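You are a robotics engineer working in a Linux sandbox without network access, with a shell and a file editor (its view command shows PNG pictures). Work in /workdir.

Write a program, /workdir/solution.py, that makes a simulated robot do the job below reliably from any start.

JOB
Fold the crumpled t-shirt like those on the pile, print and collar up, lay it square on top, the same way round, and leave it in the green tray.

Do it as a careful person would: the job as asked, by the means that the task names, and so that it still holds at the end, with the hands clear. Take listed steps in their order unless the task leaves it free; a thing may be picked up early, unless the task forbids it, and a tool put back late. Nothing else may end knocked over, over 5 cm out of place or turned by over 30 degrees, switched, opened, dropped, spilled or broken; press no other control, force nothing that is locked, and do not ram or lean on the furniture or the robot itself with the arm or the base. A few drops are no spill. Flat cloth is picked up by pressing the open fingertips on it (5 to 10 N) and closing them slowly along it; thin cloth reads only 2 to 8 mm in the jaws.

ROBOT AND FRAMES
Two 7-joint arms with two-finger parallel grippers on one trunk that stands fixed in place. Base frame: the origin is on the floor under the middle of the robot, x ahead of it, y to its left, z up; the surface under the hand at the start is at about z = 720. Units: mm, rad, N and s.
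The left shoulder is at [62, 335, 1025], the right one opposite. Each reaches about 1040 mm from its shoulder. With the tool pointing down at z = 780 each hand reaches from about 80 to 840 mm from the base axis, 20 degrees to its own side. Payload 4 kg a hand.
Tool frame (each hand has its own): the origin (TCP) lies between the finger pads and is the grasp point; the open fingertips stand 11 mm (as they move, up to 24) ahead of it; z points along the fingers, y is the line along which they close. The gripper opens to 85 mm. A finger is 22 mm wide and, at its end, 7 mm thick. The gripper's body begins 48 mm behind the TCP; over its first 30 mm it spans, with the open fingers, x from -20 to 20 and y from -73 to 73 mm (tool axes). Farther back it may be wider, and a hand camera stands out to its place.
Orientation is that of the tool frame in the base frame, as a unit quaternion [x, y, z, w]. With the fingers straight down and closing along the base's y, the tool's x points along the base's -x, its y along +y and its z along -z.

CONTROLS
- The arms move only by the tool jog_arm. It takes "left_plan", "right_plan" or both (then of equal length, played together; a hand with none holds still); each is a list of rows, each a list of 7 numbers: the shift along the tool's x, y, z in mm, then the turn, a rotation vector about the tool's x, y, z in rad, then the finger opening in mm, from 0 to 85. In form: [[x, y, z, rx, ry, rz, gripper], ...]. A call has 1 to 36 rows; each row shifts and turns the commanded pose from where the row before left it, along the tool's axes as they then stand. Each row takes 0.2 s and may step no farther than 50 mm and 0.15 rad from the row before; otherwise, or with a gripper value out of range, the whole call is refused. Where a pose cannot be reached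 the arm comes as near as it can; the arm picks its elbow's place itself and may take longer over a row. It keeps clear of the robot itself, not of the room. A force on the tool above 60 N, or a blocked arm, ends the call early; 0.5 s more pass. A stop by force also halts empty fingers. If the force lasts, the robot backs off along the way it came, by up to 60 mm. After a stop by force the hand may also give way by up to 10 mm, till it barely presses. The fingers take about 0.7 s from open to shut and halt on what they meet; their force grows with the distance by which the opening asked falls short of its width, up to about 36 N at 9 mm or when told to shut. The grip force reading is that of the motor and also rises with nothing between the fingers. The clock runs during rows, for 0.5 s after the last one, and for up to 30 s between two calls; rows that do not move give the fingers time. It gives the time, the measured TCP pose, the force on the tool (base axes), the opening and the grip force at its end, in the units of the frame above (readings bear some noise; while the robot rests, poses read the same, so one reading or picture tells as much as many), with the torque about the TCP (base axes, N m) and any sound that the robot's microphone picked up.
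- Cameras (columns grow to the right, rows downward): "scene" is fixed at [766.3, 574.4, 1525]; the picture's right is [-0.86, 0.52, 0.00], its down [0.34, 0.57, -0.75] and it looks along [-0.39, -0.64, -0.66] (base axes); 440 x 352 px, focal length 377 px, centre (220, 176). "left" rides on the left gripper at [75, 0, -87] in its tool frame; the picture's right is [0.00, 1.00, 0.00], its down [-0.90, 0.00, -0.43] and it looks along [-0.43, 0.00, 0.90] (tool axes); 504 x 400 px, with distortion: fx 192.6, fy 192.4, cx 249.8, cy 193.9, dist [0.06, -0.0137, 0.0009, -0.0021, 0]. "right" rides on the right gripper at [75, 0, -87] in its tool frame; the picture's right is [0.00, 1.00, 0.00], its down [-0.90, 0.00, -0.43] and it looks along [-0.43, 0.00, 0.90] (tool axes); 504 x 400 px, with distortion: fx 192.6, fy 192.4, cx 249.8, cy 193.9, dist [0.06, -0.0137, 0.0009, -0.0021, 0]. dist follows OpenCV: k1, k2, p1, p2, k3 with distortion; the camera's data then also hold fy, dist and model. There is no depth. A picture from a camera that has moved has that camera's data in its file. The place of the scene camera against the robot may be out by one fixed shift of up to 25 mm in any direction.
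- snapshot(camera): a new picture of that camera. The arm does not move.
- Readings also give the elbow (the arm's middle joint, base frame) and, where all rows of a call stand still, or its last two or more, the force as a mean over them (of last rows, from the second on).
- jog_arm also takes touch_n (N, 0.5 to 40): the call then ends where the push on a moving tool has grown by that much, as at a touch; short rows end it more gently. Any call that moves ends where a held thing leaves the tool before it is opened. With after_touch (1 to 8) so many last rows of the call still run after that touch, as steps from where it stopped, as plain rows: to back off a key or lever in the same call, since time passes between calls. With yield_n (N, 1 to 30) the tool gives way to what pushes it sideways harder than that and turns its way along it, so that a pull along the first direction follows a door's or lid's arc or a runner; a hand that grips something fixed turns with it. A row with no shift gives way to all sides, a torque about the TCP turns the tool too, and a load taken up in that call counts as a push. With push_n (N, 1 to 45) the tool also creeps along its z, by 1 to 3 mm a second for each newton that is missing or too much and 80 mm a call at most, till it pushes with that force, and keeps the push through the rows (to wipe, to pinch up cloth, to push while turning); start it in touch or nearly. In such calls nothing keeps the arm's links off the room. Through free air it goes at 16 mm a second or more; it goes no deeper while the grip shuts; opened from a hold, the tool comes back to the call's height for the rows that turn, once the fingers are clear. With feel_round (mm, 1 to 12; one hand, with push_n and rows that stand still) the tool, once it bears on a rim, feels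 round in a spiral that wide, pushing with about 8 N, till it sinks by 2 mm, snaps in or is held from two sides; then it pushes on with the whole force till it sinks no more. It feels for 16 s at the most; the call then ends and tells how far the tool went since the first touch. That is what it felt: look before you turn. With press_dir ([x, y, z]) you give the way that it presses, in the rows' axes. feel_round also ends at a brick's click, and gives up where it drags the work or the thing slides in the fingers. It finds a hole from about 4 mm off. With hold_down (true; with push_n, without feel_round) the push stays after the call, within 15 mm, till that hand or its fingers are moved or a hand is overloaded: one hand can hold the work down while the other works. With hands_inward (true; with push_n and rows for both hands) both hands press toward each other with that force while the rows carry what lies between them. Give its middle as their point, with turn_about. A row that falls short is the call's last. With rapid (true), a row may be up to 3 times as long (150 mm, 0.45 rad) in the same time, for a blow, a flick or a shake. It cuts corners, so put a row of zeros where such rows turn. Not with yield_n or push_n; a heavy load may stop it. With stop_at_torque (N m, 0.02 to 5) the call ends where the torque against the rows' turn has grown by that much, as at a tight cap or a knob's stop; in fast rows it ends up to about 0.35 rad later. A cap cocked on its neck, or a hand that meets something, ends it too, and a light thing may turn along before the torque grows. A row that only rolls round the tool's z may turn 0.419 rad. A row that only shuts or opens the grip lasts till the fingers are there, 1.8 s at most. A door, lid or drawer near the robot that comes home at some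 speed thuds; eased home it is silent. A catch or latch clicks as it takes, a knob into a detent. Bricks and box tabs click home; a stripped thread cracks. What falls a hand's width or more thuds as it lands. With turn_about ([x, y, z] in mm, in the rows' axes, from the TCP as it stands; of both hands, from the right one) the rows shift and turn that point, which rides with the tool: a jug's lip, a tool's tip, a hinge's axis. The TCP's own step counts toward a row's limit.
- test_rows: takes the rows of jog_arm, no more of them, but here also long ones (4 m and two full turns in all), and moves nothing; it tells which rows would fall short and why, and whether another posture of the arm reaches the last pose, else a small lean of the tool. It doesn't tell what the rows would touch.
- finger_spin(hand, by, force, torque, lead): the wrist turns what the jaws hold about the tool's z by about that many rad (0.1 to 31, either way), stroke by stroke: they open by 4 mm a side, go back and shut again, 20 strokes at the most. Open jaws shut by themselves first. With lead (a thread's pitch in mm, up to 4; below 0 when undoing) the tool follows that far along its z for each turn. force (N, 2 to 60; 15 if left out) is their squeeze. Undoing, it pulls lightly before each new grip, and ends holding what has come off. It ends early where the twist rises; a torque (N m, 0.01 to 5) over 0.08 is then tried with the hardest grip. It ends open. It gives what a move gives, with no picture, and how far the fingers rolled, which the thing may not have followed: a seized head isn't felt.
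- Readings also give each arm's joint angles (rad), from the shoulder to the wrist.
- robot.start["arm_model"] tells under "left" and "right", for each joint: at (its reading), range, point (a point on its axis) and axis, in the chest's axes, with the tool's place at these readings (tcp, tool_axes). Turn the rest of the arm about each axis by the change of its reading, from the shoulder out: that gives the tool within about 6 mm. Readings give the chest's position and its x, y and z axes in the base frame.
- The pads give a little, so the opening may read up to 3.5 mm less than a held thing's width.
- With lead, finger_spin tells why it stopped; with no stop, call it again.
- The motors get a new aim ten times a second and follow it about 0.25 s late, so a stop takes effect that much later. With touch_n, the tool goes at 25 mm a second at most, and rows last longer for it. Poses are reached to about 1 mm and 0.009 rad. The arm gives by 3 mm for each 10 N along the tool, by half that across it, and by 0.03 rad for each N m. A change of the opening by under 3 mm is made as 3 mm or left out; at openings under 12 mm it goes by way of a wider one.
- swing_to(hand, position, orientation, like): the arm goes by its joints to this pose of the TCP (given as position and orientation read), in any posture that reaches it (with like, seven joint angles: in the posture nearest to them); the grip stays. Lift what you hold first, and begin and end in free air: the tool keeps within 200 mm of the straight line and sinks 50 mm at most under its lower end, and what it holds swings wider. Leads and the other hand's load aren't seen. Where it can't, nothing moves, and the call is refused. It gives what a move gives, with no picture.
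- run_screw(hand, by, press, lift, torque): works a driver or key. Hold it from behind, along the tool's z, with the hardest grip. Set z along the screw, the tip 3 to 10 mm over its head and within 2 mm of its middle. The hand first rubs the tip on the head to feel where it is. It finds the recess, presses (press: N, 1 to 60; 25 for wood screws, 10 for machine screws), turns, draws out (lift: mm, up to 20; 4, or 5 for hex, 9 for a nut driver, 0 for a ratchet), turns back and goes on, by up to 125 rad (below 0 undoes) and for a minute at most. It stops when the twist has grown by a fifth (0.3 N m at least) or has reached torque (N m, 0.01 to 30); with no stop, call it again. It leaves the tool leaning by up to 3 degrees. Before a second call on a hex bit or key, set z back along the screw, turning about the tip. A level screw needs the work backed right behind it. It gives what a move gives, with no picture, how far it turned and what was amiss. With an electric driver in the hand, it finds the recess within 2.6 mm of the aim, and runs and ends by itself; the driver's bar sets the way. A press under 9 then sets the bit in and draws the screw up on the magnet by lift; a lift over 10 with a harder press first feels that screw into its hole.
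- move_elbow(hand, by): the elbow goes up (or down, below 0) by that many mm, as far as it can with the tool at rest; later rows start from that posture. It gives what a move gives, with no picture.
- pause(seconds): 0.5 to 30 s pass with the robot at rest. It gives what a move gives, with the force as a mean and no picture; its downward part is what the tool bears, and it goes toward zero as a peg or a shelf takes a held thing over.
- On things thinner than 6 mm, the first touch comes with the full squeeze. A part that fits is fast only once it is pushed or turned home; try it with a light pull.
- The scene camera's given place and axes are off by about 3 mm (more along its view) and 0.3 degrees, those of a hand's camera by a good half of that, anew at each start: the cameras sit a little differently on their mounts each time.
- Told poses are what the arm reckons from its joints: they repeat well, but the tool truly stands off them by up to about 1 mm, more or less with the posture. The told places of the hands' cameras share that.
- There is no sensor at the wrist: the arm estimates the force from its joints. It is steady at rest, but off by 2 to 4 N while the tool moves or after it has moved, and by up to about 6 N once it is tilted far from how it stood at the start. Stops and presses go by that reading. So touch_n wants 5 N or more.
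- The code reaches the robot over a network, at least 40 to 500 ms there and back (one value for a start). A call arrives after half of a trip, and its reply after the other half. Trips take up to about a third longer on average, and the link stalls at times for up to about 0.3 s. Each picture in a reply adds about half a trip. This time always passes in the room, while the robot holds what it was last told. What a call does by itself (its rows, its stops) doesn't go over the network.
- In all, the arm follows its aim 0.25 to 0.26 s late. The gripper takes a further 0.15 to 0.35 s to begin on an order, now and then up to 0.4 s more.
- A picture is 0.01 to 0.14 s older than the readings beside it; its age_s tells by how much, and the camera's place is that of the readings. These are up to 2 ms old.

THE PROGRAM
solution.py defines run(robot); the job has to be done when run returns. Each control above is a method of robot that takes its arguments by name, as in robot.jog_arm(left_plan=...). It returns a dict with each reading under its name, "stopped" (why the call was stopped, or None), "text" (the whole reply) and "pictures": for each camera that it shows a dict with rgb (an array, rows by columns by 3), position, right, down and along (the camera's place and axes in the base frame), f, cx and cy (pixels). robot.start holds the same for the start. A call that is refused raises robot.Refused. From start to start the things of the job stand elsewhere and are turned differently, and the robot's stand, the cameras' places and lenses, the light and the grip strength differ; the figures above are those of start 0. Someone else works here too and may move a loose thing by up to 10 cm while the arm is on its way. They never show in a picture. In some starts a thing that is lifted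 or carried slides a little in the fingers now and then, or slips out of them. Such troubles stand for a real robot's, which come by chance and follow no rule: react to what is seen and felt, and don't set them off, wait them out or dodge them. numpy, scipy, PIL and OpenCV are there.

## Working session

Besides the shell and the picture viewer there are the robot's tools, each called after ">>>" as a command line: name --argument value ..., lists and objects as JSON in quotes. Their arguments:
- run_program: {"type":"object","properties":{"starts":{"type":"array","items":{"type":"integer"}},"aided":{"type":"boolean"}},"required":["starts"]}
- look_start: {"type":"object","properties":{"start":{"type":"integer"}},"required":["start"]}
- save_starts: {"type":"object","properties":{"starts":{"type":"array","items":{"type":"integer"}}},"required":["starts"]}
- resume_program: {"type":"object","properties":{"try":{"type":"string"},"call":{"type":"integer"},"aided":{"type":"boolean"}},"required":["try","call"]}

Start 0 reads:
t: 0.0
left_position: [457.2, 52.8, 959.7]
left_orientation: [0.0, 1.0, 0.0, 0.001]
left_contact_force: [0.0, 0.0, 0.0]
left_moment: [0.0, 0.0, 0.0]
left_width: 85.1
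left_grip_force: 0.1
left_joint angles: [0.382, 0.517, -0.356, 1.492, 0.188, 1.166, 2.372]
left_elbow: [253.0, 259.1, 1392.0]
right_position: [518.6, -422.5, 955.3]
right_orientation: [0.0, 1.0, 0.0, -0.001]
right_contact_force: [0.0, 0.0, 0.0]
right_moment: [0.0, 0.0, 0.0]
right_width: 85.1
right_grip_force: 0.1
right_joint angles: [0.365, 0.565, 0.901, 1.59, -0.464, 1.215, -2.517]
right_elbow: [277.1, -255.2, 1377.0]
chest position: [0.1, 0.0, 1024.8]
chest axes: [[1.0, 0.0, 0.0], [0.0, 1.0, 0.0], [0.0, 0.0, 1.0]]
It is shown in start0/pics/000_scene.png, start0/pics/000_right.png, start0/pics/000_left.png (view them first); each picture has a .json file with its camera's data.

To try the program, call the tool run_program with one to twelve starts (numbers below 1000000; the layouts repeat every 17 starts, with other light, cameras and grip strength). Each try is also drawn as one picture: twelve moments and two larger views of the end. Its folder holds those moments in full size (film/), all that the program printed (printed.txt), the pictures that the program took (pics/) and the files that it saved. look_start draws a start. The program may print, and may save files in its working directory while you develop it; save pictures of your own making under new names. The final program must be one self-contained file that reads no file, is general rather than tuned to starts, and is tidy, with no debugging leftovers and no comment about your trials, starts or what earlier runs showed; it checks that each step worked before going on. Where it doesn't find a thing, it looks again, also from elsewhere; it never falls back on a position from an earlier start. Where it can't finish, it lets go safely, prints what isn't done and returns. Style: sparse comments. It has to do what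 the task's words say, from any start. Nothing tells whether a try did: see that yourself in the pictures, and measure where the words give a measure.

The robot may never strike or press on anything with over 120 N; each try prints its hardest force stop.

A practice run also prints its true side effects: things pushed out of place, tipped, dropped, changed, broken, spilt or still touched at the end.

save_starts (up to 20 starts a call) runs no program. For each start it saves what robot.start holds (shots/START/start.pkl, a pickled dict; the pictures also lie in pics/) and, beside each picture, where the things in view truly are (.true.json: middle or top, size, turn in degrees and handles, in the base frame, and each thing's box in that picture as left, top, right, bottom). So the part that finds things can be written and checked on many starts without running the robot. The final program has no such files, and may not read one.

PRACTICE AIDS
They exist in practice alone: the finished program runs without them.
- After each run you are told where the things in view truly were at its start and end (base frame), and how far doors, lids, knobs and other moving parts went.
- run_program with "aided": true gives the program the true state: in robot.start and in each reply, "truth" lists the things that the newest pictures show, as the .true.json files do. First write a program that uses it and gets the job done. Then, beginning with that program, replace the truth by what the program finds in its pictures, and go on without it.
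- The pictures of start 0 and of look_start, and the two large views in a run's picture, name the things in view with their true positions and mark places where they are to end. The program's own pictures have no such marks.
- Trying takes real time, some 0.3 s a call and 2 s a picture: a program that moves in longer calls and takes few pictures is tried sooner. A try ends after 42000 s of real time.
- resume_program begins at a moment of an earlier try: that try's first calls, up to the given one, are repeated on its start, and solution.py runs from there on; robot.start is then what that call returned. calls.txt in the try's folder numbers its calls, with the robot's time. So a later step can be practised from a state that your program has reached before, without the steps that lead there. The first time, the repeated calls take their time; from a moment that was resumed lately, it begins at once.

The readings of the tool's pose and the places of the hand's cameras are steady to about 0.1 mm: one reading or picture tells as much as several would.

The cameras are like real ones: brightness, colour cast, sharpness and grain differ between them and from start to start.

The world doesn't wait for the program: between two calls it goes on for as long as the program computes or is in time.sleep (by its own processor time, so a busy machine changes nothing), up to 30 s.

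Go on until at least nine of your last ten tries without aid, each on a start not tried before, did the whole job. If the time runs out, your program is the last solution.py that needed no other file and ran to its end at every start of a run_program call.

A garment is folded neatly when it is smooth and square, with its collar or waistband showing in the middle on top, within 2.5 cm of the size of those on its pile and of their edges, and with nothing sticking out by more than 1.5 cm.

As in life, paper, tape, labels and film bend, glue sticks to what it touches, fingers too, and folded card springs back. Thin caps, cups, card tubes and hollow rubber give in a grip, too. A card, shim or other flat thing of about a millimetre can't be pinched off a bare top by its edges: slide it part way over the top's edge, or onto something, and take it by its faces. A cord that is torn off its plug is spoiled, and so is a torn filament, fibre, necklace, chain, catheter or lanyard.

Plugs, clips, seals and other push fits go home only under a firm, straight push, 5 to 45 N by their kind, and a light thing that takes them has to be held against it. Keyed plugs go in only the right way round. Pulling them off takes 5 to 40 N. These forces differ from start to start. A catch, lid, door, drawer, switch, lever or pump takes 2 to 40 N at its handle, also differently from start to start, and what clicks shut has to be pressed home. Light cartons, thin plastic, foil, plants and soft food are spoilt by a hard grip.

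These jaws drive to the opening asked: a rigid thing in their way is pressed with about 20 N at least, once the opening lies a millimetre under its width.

```bash
cd /workdir; ls -laR . | head -50; cat start0/pics/*.json; nproc; free -g; python3 -V; pip list 2>/dev/null
```

```text
.:
total 16
drwxr-xr-x  4 agent agent 4096 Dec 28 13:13 .
drwxr-xr-x 22 root  root  4096 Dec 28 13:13 ..
drwxr-xr-x  2 agent agent 4096 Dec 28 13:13 pics
drwxr-xr-x  3 agent agent 4096 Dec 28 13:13 start0

./pics:
total 8
drwxr-xr-x 2 agent agent 4096 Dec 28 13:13 .
drwxr-xr-x 4 agent agent 4096 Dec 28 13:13 ..

./start0:
total 12
drwxr-xr-x 3 agent agent 4096 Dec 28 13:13 .
drwxr-xr-x 4 agent agent 4096 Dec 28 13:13 ..
drwxr-xr-x 2 agent agent 4096 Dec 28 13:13 pics

./start0/pics:
total 808
drwxr-xr-x 2 agent agent   4096 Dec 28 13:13 .
drwxr-xr-x 3 agent agent   4096 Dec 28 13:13 ..
-rw-r--r-- 1 agent agent    270 Jan  1  1970 000_left.json
-rw-r--r-- 1 agent agent 305142 Jan  1  1970 000_left.png
-rw-r--r-- 1 agent agent    271 Jan  1  1970 000_right.json
-rw-r--r-- 1 agent agent 266006 Jan  1  1970 000_right.png
-rw-r--r-- 1 agent agent    194 Jan  1  1970 000_scene.json
-rw-r--r-- 1 agent agent 229476 Jan  1  1970 000_scene.png
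{"position": [381.2, 51.8, 1048.4], "right": [-0.0003, 1.0, 0.0017], "down": [0.9029, -0.0004, 0.4299], "along": [0.4299, 0.0017, -0.9029], "f": 192.6, "cx": 249.8, "cy": 193.9, "fy": 192.4, "dist": [0.06, -0.0137, 0.0009, -0.0021, 0], "model": "radial", "age_s": 0.039}{"position": [443.5, -422.9, 1043.3], "right": [0.0006, 1.0, 0.0009], "down": [0.9036, -0.0009, 0.4285], "along": [0.4285, 0.0005, -0.9036], "f": 192.6, "cx": 249.8, "cy": 193.9, "fy": 192.4, "dist": [0.06, -0.0137, 0.0009, -0.0021, 0], "model": "radial", "age_s": 0.023}{"position": [766.3, 574.4, 1525.0], "right": [-0.8562, 0.5166, 0.0], "down": [0.3433, 0.569, -0.7473], "along": [-0.386, -0.6399, -0.6645], "f": 377.0, "cx": 220.0, "cy": 176.0, "age_s": 0.049}2
               total        used        free      shared  buff/cache   available
Mem:               3           0           3           0           0           3
Swap:              0           0           0
Python 3.13.15
```

View /workdir/start0/pics/000_scene.png

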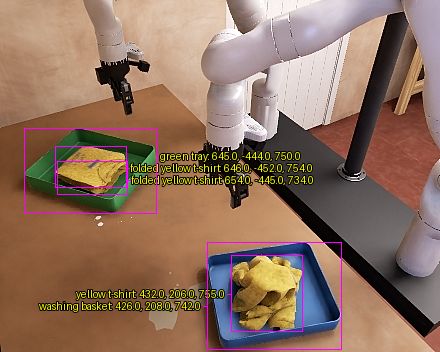

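View /workdir/start0/pics/000_right.png

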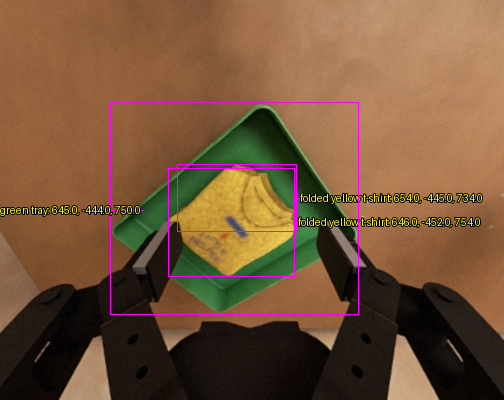

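View /workdir/start0/pics/000_left.png

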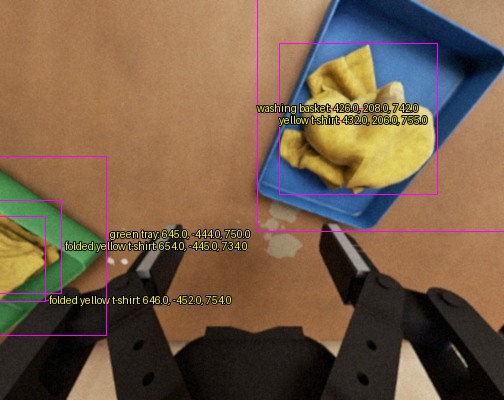

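>>> save_starts --starts '[0,1,2,3,4,5,6,7,8,9,10,11,12,13,14,15,16]'

```text
shots/0: start.pkl, pics/000_scene.true.json, pics/000_right.true.json, pics/000_left.true.json
shots/1: start.pkl, pics/000_scene.true.json, pics/000_right.true.json, pics/000_left.true.json
shots/2: start.pkl, pics/000_scene.true.json, pics/000_right.true.json, pics/000_left.true.json
shots/3: start.pkl, pics/000_scene.true.json, pics/000_right.true.json, pics/000_left.true.json
shots/4: start.pkl, pics/000_scene.true.json, pics/000_right.true.json, pics/000_left.true.json
shots/5: start.pkl, pics/000_scene.true.json, pics/000_right.true.json, pics/000_left.true.json
shots/6: start.pkl, pics/000_scene.true.json, pics/000_right.true.json, pics/000_left.true.json
shots/7: start.pkl, pics/000_scene.true.json, pics/000_right.true.json, pics/000_left.true.json
shots/8: start.pkl, pics/000_scene.true.json, pics/000_right.true.json, pics/000_left.true.json
shots/9: start.pkl, pics/000_scene.true.json, pics/000_right.true.json, pics/000_left.true.json
shots/10: start.pkl, pics/000_scene.true.json, pics/000_right.true.json, pics/000_left.true.json
shots/11: start.pkl, pics/000_scene.true.json, pics/000_right.true.json, pics/000_left.true.json
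shots/12: start.pkl, pics/000_scene.true.json, pics/000_right.true.json, pics/000_left.true.json
shots/13: start.pkl, pics/000_scene.true.json, pics/000_right.true.json, pics/000_left.true.json
shots/14: start.pkl, pics/000_scene.true.json, pics/000_right.true.json, pics/000_left.true.json
shots/15: start.pkl, pics/000_scene.true.json, pics/000_right.true.json, pics/000_left.true.json
shots/16: start.pkl, pics/000_scene.true.json, pics/000_right.true.json, pics/000_left.true.json
```

```bash
cd /workdir; mkdir -p w; cat > w/mont.py <<'E'
import pickle,numpy as np,cv2,json
for g,ss in enumerate([range(0,4),range(4,8),range(8,12),range(12,17)]):
    rows=[]
    for s in ss:
        d=pickle.load(open(f'shots/{s}/start.pkl','rb'))
        ims=[]
        for c in ['scene','left','right']:
            im=d['pictures'][c]['rgb']; im=cv2.resize(im,(504,400)); ims.append(im)
        r=np.hstack(ims).copy(); cv2.putText(r,str(s),(5,25),0,1,(255,255,255),2)
        rows.append(r)
    cv2.imwrite(f'w/m{g}.png',np.vstack(rows)[:,:,::-1])
for s in range(17):
    d=pickle.load(open(f'shots/{s}/start.pkl','rb'))
    print(s,d['left_position'],d['right_position'],d['pictures']['scene']['position'])
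    seen={}
    for c in ['scene','left','right']:
        t=json.load(open(f'shots/{s}/pics/000_{c}.true.json'))
        for o in (t if isinstance(t,list) else t.get('things',t)):
            o=dict(o);o.pop('box',None)
            seen[json.dumps(o)]=1
    for k in seen: print('   ',k)
E
python3 w/mont.py
```

```text
0 [457.2, 52.8, 959.7] [518.6, -422.5, 955.3] [ 766.3  574.4 1525. ]
    {"name": "shirt tray", "top": [645.0, -444.0, 724.0], "size": [264.0, 314.0], "yaw": 38.0}
    {"name": "yellow t-shirt", "centre": [432.0, 206.0, 755.0], "corners": [[427.0, 309.0, 726.0], [319.0, 203.0, 730.0], [454.0, 100.0, 726.0], [528.0, 236.0, 731.0]], "top_z": 830.0, "own_corners": [[421.0, 106.0, 729.0], [464.0, 188.0, 725.0], [523.0, 247.0, 730.0], [333.0, 205.0, 725.0]], "lies_open": 0.22, "neck": [435.0, 305.0, 730.0]}
    {"name": "folded yellow t-shirt", "centre": [646.0, -452.0, 754.0], "size": [180.0, 199.0, 20.0], "yaw": 39.0, "tilt": 0, "foot_top_z": [744.0, 765.0]}
    {"name": "folded yellow t-shirt", "centre": [654.0, -445.0, 734.0], "size": [180.0, 199.0, 20.0], "yaw": 37.0, "tilt": 0, "foot_top_z": [721.0, 746.0]}
    {"name": "green tray", "centre": [645.0, -444.0, 750.0], "size": [270.0, 320.0, 60.0], "yaw": 38.0, "tilt": 0, "foot_top_z": [720.0, 780.0]}
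    {"name": "washing basket", "centre": [426.0, 208.0, 742.0], "size": [220.0, 270.0, 45.0], "yaw": -111.0, "tilt": 0, "foot_top_z": [720.0, 765.0]}
1 [515.1, 400.5, 959.8] [458.4, -36.4, 965.5] [ 723.1  725.6 1511.6]
    {"name": "shirt tray", "top": [728.0, -159.0, 724.0], "size": [264.0, 314.0], "yaw": 79.0}
    {"name": "yellow t-shirt", "centre": [376.0, 440.0, 755.0], "corners": [[352.0, 540.0, 726.0], [265.0, 416.0, 730.0], [416.0, 340.0, 726.0], [465.0, 487.0, 731.0]], "top_z": 830.0, "own_corners": [[383.0, 339.0, 729.0], [411.0, 428.0, 725.0], [458.0, 497.0, 730.0], [279.0, 421.0, 725.0]], "lies_open": 0.23, "neck": [361.0, 538.0, 730.0]}
    {"name": "washing basket", "centre": [370.0, 441.0, 742.0], "size": [220.0, 270.0, 45.0], "yaw": -100.0, "tilt": 0, "foot_top_z": [720.0, 765.0]}
    {"name": "folded yellow t-shirt", "centre": [734.0, -165.0, 754.0], "size": [180.0, 199.0, 20.0], "yaw": 80.0, "tilt": 0, "foot_top_z": [744.0, 765.0]}
    {"name": "folded yellow t-shirt", "centre": [731.0, -157.0, 734.0], "size": [180.0, 199.0, 20.0], "yaw": 78.0, "tilt": 0, "foot_top_z": [721.0, 746.0]}
    {"name": "green tray", "centre": [728.0, -159.0, 750.0], "size": [270.0, 320.0, 60.0], "yaw": 79.0, "tilt": 0, "foot_top_z": [720.0, 780.0]}
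2 [375.2, -37.6, 1056.9] [392.9, -516.8, 1051.6] [ 607.5  302.5 1642.1]
    {"name": "shirt tray", "top": [669.0, -712.0, 724.0], "size": [264.0, 314.0], "yaw": 41.0}
    {"name": "yellow t-shirt", "centre": [433.0, -100.0, 755.0], "corners": [[424.0, 2.0, 726.0], [320.0, -107.0, 730.0], [458.0, -205.0, 726.0], [528.0, -66.0, 731.0]], "top_z": 830.0, "own_corners": [[425.0, -200.0, 729.0], [465.0, -117.0, 725.0], [522.0, -56.0, 730.0], [334.0, -104.0, 725.0]], "lies_open": 0.23, "neck": [432.0, -1.0, 730.0]}
    {"name": "washing basket", "centre": [427.0, -98.0, 742.0], "size": [220.0, 270.0, 45.0], "yaw": -109.0, "tilt": 0, "foot_top_z": [720.0, 765.0]}
3 [443.2, 558.1, 1060.6] [369.7, 71.5, 1018.7] [ 852.  -287.8 1321.9]
    {"name": "shirt tray", "top": [613.0, 201.0, 724.0], "size": [264.0, 314.0], "yaw": 155.0}
    {"name": "yellow t-shirt", "centre": [404.0, 549.0, 755.0], "corners": [[361.0, 642.0, 726.0], [300.0, 504.0, 730.0], [463.0, 459.0, 726.0], [482.0, 613.0, 731.0]], "top_z": 830.0, "own_corners": [[431.0, 452.0, 729.0], [440.0, 544.0, 725.0], [473.0, 621.0, 730.0], [312.0, 512.0, 725.0]], "lies_open": 0.22, "neck": [369.0, 642.0, 730.0]}
    {"name": "washing basket", "centre": [397.0, 549.0, 742.0], "size": [220.0, 270.0, 45.0], "yaw": -89.0, "tilt": 0, "foot_top_z": [720.0, 765.0]}
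    {"name": "folded yellow t-shirt", "centre": [620.0, 205.0, 754.0], "size": [180.0, 199.0, 20.0], "yaw": 156.0, "tilt": 0, "foot_top_z": [744.0, 765.0]}
    {"name": "folded yellow t-shirt", "centre": [611.0, 207.0, 734.0], "size": [180.0, 199.0, 20.0], "yaw": 154.0, "tilt": 0, "foot_top_z": [721.0, 746.0]}
    {"name": "green tray", "centre": [613.0, 201.0, 750.0], "size": [270.0, 320.0, 60.0], "yaw": 155.0, "tilt": 0, "foot_top_z": [720.0, 780.0]}
4 [517.2, 166.5, 995.9] [513.7, -177.9, 1029.5] [ 817.3 1044.3 1539. ]
    {"name": "shirt tray", "top": [681.0, -376.0, 724.0], "size": [264.0, 314.0], "yaw": 16.0}
    {"name": "yellow t-shirt", "centre": [440.0, 353.0, 755.0], "corners": [[431.0, 456.0, 726.0], [327.0, 346.0, 730.0], [466.0, 248.0, 726.0], [535.0, 388.0, 731.0]], "top_z": 830.0, "own_corners": [[433.0, 253.0, 729.0], [473.0, 337.0, 725.0], [529.0, 398.0, 730.0], [341.0, 349.0, 725.0]], "lies_open": 0.22, "neck": [439.0, 453.0, 730.0]}
    {"name": "washing basket", "centre": [434.0, 355.0, 742.0], "size": [220.0, 270.0, 45.0], "yaw": -108.0, "tilt": 0, "foot_top_z": [720.0, 765.0]}
    {"name": "folded yellow t-shirt", "centre": [679.0, -384.0, 754.0], "size": [180.0, 199.0, 20.0], "yaw": 17.0, "tilt": 0, "foot_top_z": [744.0, 765.0]}
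    {"name": "folded yellow t-shirt", "centre": [680.0, -377.0, 734.0], "size": [180.0, 199.0, 20.0], "yaw": 14.0, "tilt": 0, "foot_top_z": [721.0, 746.0]}
    {"name": "green tray", "centre": [681.0, -376.0, 750.0], "size": [270.0, 320.0, 60.0], "yaw": 16.0, "tilt": 0, "foot_top_z": [720.0, 780.0]}
5 [538.7, 72.1, 1039.5] [459.5, -290.5, 1058.4] [ 748.9  447.8 1633.8]
    {"name": "shirt tray", "top": [706.0, -485.0, 724.0], "size": [264.0, 314.0], "yaw": -71.0}
    {"name": "yellow t-shirt", "centre": [451.0, 217.0, 755.0], "corners": [[428.0, 317.0, 726.0], [339.0, 194.0, 730.0], [490.0, 117.0, 726.0], [540.0, 264.0, 731.0]], "top_z": 830.0, "own_corners": [[457.0, 116.0, 729.0], [485.0, 205.0, 725.0], [533.0, 273.0, 730.0], [353.0, 199.0, 725.0]], "lies_open": 0.23, "neck": [436.0, 315.0, 730.0]}
    {"name": "washing basket", "centre": [444.0, 218.0, 742.0], "size": [220.0, 270.0, 45.0], "yaw": -101.0, "tilt": 0, "foot_top_z": [720.0, 765.0]}
    {"name": "folded yellow t-shirt", "centre": [699.0, -484.0, 754.0], "size": [180.0, 199.0, 20.0], "yaw": -69.0, "tilt": 0, "foot_top_z": [744.0, 765.0]}
6 [563.5, 250.4, 968.3] [476.9, -260.9, 995.2] [ 311.2 -593.8 1659.3]
    {"name": "shirt tray", "top": [703.0, -355.0, 724.0], "size": [264.0, 314.0], "yaw": -67.0}
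    {"name": "yellow t-shirt", "centre": [520.0, 386.0, 755.0], "corners": [[520.0, 489.0, 726.0], [407.0, 389.0, 730.0], [536.0, 279.0, 726.0], [618.0, 411.0, 731.0]], "top_z": 830.0, "own_corners": [[504.0, 287.0, 729.0], [551.0, 366.0, 725.0], [613.0, 422.0, 730.0], [421.0, 390.0, 725.0]], "lies_open": 0.23, "neck": [528.0, 485.0, 730.0]}
    {"name": "washing basket", "centre": [514.0, 388.0, 742.0], "size": [220.0, 270.0, 45.0], "yaw": -114.0, "tilt": 0, "foot_top_z": [720.0, 765.0]}
    {"name": "folded yellow t-shirt", "centre": [695.0, -354.0, 754.0], "size": [180.0, 199.0, 20.0], "yaw": -66.0, "tilt": 0, "foot_top_z": [744.0, 765.0]}
    {"name": "folded yellow t-shirt", "centre": [702.0, -354.0, 734.0], "size": [180.0, 199.0, 20.0], "yaw": -68.0, "tilt": 0, "foot_top_z": [721.0, 746.0]}
    {"name": "green tray", "centre": [703.0, -355.0, 750.0], "size": [270.0, 320.0, 60.0], "yaw": -67.0, "tilt": 0, "foot_top_z": [720.0, 780.0]}
7 [516.6, 168.7, 970.0] [571.1, -352.4, 962.4] [ 903.5  459.2 1511.6]
    {"name": "shirt tray", "top": [750.0, -343.0, 724.0], "size": [264.0, 314.0], "yaw": 56.0}
    {"name": "yellow t-shirt", "centre": [562.0, 127.0, 755.0], "corners": [[514.0, 218.0, 726.0], [460.0, 77.0, 730.0], [626.0, 40.0, 726.0], [636.0, 195.0, 731.0]], "top_z": 830.0, "own_corners": [[594.0, 31.0, 729.0], [598.0, 124.0, 725.0], [627.0, 202.0, 730.0], [473.0, 85.0, 725.0]], "lies_open": 0.23, "neck": [523.0, 218.0, 730.0]}
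    {"name": "washing basket", "centre": [556.0, 126.0, 742.0], "size": [220.0, 270.0, 45.0], "yaw": -86.0, "tilt": 0, "foot_top_z": [720.0, 765.0]}
    {"name": "folded yellow t-shirt", "centre": [753.0, -350.0, 754.0], "size": [180.0, 199.0, 20.0], "yaw": 57.0, "tilt": 0, "foot_top_z": [744.0, 765.0]}
    {"name": "folded yellow t-shirt", "centre": [757.0, -345.0, 734.0], "size": [180.0, 199.0, 20.0], "yaw": 55.0, "tilt": 0, "foot_top_z": [721.0, 746.0]}
    {"name": "green tray", "centre": [750.0, -343.0, 750.0], "size": [270.0, 320.0, 60.0], "yaw": 56.0, "tilt": 0, "foot_top_z": [720.0, 780.0]}
8 [510.2, 187.3, 983.4] [512.1, -181.3, 1012.0] [ 898.8  617.7 1837. ]
    {"name": "shirt tray", "top": [553.0, -288.0, 724.0], "size": [264.0, 314.0], "yaw": -66.0}
    {"name": "yellow t-shirt", "centre": [440.0, 339.0, 755.0], "corners": [[391.0, 430.0, 726.0], [338.0, 288.0, 730.0], [503.0, 252.0, 729.0], [514.0, 407.0, 731.0]], "top_z": 830.0, "own_corners": [[472.0, 244.0, 729.0], [476.0, 336.0, 725.0], [504.0, 415.0, 730.0], [350.0, 297.0, 725.0]], "lies_open": 0.23, "neck": [400.0, 430.0, 730.0]}
    {"name": "folded yellow t-shirt", "centre": [545.0, -287.0, 754.0], "size": [180.0, 199.0, 20.0], "yaw": -64.0, "tilt": 0, "foot_top_z": [744.0, 765.0]}
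    {"name": "folded yellow t-shirt", "centre": [552.0, -288.0, 734.0], "size": [180.0, 199.0, 20.0], "yaw": -67.0, "tilt": 0, "foot_top_z": [721.0, 746.0]}
    {"name": "green tray", "centre": [553.0, -288.0, 750.0], "size": [270.0, 320.0, 60.0], "yaw": -66.0, "tilt": 0, "foot_top_z": [720.0, 780.0]}
    {"name": "washing basket", "centre": [433.0, 338.0, 742.0], "size": [220.0, 270.0, 45.0], "yaw": -86.0, "tilt": 0, "foot_top_z": [720.0, 765.0]}
9 [458.1, 41.5, 995.4] [516.9, -355.2, 1011.6] [ 718.2 -810.2 1531.5]
    {"name": "shirt tray", "top": [575.0, -421.0, 724.0], "size": [264.0, 314.0], "yaw": -108.0}
    {"name": "yellow t-shirt", "centre": [536.0, 170.0, 755.0], "corners": [[540.0, 273.0, 726.0], [422.0, 177.0, 730.0], [547.0, 63.0, 726.0], [634.0, 191.0, 731.0]], "top_z": 830.0, "own_corners": [[515.0, 71.0, 729.0], [565.0, 149.0, 725.0], [630.0, 202.0, 730.0], [437.0, 178.0, 725.0]], "lies_open": 0.23, "neck": [547.0, 269.0, 730.0]}
    {"name": "folded yellow t-shirt", "centre": [570.0, -415.0, 754.0], "size": [180.0, 199.0, 20.0], "yaw": -107.0, "tilt": 0, "foot_top_z": [744.0, 765.0]}
    {"name": "folded yellow t-shirt", "centre": [571.0, -424.0, 734.0], "size": [180.0, 199.0, 20.0], "yaw": -110.0, "tilt": 0, "foot_top_z": [721.0, 746.0]}
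    {"name": "green tray", "centre": [575.0, -421.0, 750.0], "size": [270.0, 320.0, 60.0], "yaw": -108.0, "tilt": 0, "foot_top_z": [720.0, 780.0]}
    {"name": "washing basket", "centre": [529.0, 173.0, 742.0], "size": [220.0, 270.0, 45.0], "yaw": -116.0, "tilt": 0, "foot_top_z": [720.0, 765.0]}
10 [542.7, 209.4, 984.0] [527.9, -128.7, 964.6] [ 937.3  490.5 1452.7]
    {"name": "shirt tray", "top": [546.0, -276.0, 724.0], "size": [264.0, 314.0], "yaw": -81.0}
    {"name": "yellow t-shirt", "centre": [508.0, 373.0, 755.0], "corners": [[448.0, 456.0, 726.0], [415.0, 308.0, 730.0], [584.0, 296.0, 726.0], [572.0, 451.0, 731.0]], "top_z": 830.0, "own_corners": [[554.0, 283.0, 729.0], [545.0, 376.0, 725.0], [562.0, 457.0, 730.0], [426.0, 318.0, 725.0]], "lies_open": 0.23, "neck": [456.0, 458.0, 730.0]}
    {"name": "folded yellow t-shirt", "centre": [539.0, -273.0, 754.0], "size": [180.0, 199.0, 20.0], "yaw": -79.0, "tilt": 0, "foot_top_z": [744.0, 765.0]}
    {"name": "folded yellow t-shirt", "centre": [546.0, -275.0, 734.0], "size": [180.0, 199.0, 20.0], "yaw": -82.0, "tilt": 0, "foot_top_z": [721.0, 746.0]}
    {"name": "green tray", "centre": [546.0, -276.0, 750.0], "size": [270.0, 320.0, 60.0], "yaw": -81.0, "tilt": 0, "foot_top_z": [720.0, 780.0]}
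    {"name": "washing basket", "centre": [502.0, 372.0, 742.0], "size": [220.0, 270.0, 45.0], "yaw": -78.0, "tilt": 0, "foot_top_z": [720.0, 765.0]}
11 [483.1, 475.7, 1062.5] [374.7, -39.4, 1041.6] [ 755.4 -462.  1570.7]
    {"name": "shirt tray", "top": [501.0, -169.0, 724.0], "size": [264.0, 314.0], "yaw": -63.0}
    {"name": "yellow t-shirt", "centre": [429.0, 493.0, 755.0], "corners": [[416.0, 595.0, 726.0], [316.0, 482.0, 730.0], [458.0, 389.0, 726.0], [523.0, 531.0, 731.0]], "top_z": 830.0, "own_corners": [[425.0, 392.0, 729.0], [462.0, 478.0, 725.0], [517.0, 541.0, 730.0], [330.0, 485.0, 725.0]], "lies_open": 0.22, "neck": [424.0, 592.0, 730.0]}
    {"name": "folded yellow t-shirt", "centre": [493.0, -169.0, 754.0], "size": [180.0, 199.0, 20.0], "yaw": -61.0, "tilt": 0, "foot_top_z": [744.0, 765.0]}
    {"name": "washing basket", "centre": [423.0, 495.0, 742.0], "size": [220.0, 270.0, 45.0], "yaw": -107.0, "tilt": 0, "foot_top_z": [720.0, 765.0]}
    {"name": "folded yellow t-shirt", "centre": [500.0, -171.0, 734.0], "size": [180.0, 199.0, 20.0], "yaw": -64.0, "tilt": 0, "foot_top_z": [721.0, 746.0]}
    {"name": "green tray", "centre": [501.0, -169.0, 750.0], "size": [270.0, 320.0, 60.0], "yaw": -63.0, "tilt": 0, "foot_top_z": [720.0, 780.0]}
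12 [375.6, 14.8, 984.3] [399.1, -505.4, 991.3] [-300.4 -568.7 1526.1]
    {"name": "shirt tray", "top": [635.0, -622.0, 724.0], "size": [264.0, 314.0], "yaw": 148.0}
    {"name": "yellow t-shirt", "centre": [394.0, 139.0, 755.0], "corners": [[357.0, 234.0, 726.0], [287.0, 100.0, 730.0], [447.0, 45.0, 726.0], [476.0, 197.0, 731.0]], "top_z": 830.0, "own_corners": [[414.0, 40.0, 729.0], [430.0, 131.0, 725.0], [468.0, 206.0, 730.0], [300.0, 107.0, 725.0]], "lies_open": 0.23, "neck": [366.0, 234.0, 730.0]}
    {"name": "washing basket", "centre": [388.0, 139.0, 742.0], "size": [220.0, 270.0, 45.0], "yaw": -93.0, "tilt": 0, "foot_top_z": [720.0, 765.0]}
    {"name": "folded yellow t-shirt", "centre": [642.0, -619.0, 754.0], "size": [180.0, 199.0, 20.0], "yaw": 149.0, "tilt": 0, "foot_top_z": [744.0, 765.0]}
    {"name": "folded yellow t-shirt", "centre": [636.0, -615.0, 734.0], "size": [180.0, 199.0, 20.0], "yaw": 146.0, "tilt": 0, "foot_top_z": [721.0, 746.0]}
    {"name": "green tray", "centre": [635.0, -622.0, 750.0], "size": [270.0, 320.0, 60.0], "yaw": 148.0, "tilt": 0, "foot_top_z": [720.0, 780.0]}
13 [518.8, 160.1, 1037.3] [556.2, -375.7, 958.6] [1048.5  156.5 1649.5]
    {"name": "shirt tray", "top": [661.0, -395.0, 724.0], "size": [264.0, 314.0], "yaw": -67.0}
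    {"name": "yellow t-shirt", "centre": [656.0, 257.0, 755.0], "corners": [[657.0, 359.0, 726.0], [542.0, 261.0, 730.0], [670.0, 150.0, 726.0], [754.0, 280.0, 731.0]], "top_z": 830.0, "own_corners": [[638.0, 157.0, 729.0], [686.0, 237.0, 725.0], [749.0, 291.0, 730.0], [557.0, 263.0, 725.0]], "lies_open": 0.22, "neck": [665.0, 355.0, 730.0]}
    {"name": "folded yellow t-shirt", "centre": [654.0, -393.0, 754.0], "size": [180.0, 199.0, 20.0], "yaw": -66.0, "tilt": 0, "foot_top_z": [744.0, 765.0]}
    {"name": "folded yellow t-shirt", "centre": [661.0, -394.0, 734.0], "size": [180.0, 199.0, 20.0], "yaw": -69.0, "tilt": 0, "foot_top_z": [721.0, 746.0]}
    {"name": "green tray", "centre": [661.0, -395.0, 750.0], "size": [270.0, 320.0, 60.0], "yaw": -67.0, "tilt": 0, "foot_top_z": [720.0, 780.0]}
    {"name": "washing basket", "centre": [650.0, 259.0, 742.0], "size": [220.0, 270.0, 45.0], "yaw": -115.0, "tilt": 0, "foot_top_z": [720.0, 765.0]}
14 [494.5, 225.5, 1013.0] [432.6, -155.8, 1059.6] [ 755.4  587.5 1486.6]
    {"name": "shirt tray", "top": [555.0, -369.0, 724.0], "size": [264.0, 314.0], "yaw": 10.0}
    {"name": "yellow t-shirt", "centre": [454.0, 343.0, 755.0], "corners": [[428.0, 442.0, 726.0], [343.0, 317.0, 730.0], [496.0, 243.0, 726.0], [542.0, 392.0, 731.0]], "top_z": 830.0, "own_corners": [[463.0, 242.0, 729.0], [489.0, 331.0, 725.0], [535.0, 401.0, 730.0], [357.0, 322.0, 725.0]], "lies_open": 0.23, "neck": [436.0, 440.0, 730.0]}
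    {"name": "washing basket", "centre": [447.0, 343.0, 742.0], "size": [220.0, 270.0, 45.0], "yaw": -99.0, "tilt": 0, "foot_top_z": [720.0, 765.0]}
    {"name": "folded yellow t-shirt", "centre": [552.0, -376.0, 754.0], "size": [180.0, 199.0, 20.0], "yaw": 11.0, "tilt": 0, "foot_top_z": [744.0, 765.0]}
    {"name": "folded yellow t-shirt", "centre": [554.0, -369.0, 734.0], "size": [180.0, 199.0, 20.0], "yaw": 8.0, "tilt": 0, "foot_top_z": [721.0, 746.0]}
    {"name": "green tray", "centre": [555.0, -369.0, 750.0], "size": [270.0, 320.0, 60.0], "yaw": 10.0, "tilt": 0, "foot_top_z": [720.0, 780.0]}
15 [374.5, -38.4, 956.5] [353.2, -505.7, 1011.8] [ 871.2  288.6 1722.3]
    {"name": "yellow t-shirt", "centre": [525.0, 125.0, 755.0], "corners": [[521.0, 227.0, 726.0], [412.0, 122.0, 730.0], [546.0, 19.0, 726.0], [621.0, 154.0, 731.0]], "top_z": 830.0, "own_corners": [[513.0, 24.0, 729.0], [557.0, 106.0, 725.0], [616.0, 165.0, 730.0], [426.0, 124.0, 725.0]], "lies_open": 0.23, "neck": [528.0, 224.0, 730.0]}
    {"name": "washing basket", "centre": [519.0, 127.0, 742.0], "size": [220.0, 270.0, 45.0], "yaw": -111.0, "tilt": 0, "foot_top_z": [720.0, 765.0]}
16 [376.1, 27.1, 1044.6] [523.8, -404.5, 1057.2] [ 899.7 -665.1 1651.6]
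    {"name": "shirt tray", "top": [616.0, -455.0, 724.0], "size": [264.0, 314.0], "yaw": -22.0}
    {"name": "yellow t-shirt", "centre": [500.0, 209.0, 755.0], "corners": [[457.0, 302.0, 726.0], [396.0, 163.0, 730.0], [559.0, 119.0, 726.0], [578.0, 273.0, 731.0]], "top_z": 830.0, "own_corners": [[527.0, 112.0, 729.0], [536.0, 204.0, 725.0], [569.0, 281.0, 730.0], [408.0, 171.0, 725.0]], "lies_open": 0.23, "neck": [465.0, 302.0, 730.0]}
    {"name": "folded yellow t-shirt", "centre": [610.0, -460.0, 754.0], "size": [180.0, 199.0, 20.0], "yaw": -21.0, "tilt": 0, "foot_top_z": [744.0, 765.0]}
    {"name": "folded yellow t-shirt", "centre": [618.0, -461.0, 734.0], "size": [180.0, 199.0, 20.0], "yaw": -23.0, "tilt": 0, "foot_top_z": [721.0, 746.0]}
    {"name": "green tray", "centre": [616.0, -455.0, 750.0], "size": [270.0, 320.0, 60.0], "yaw": -22.0, "tilt": 0, "foot_top_z": [720.0, 780.0]}
    {"name": "washing basket", "centre": [493.0, 208.0, 742.0], "size": [220.0, 270.0, 45.0], "yaw": -89.0, "tilt": 0, "foot_top_z": [720.0, 765.0]}
```

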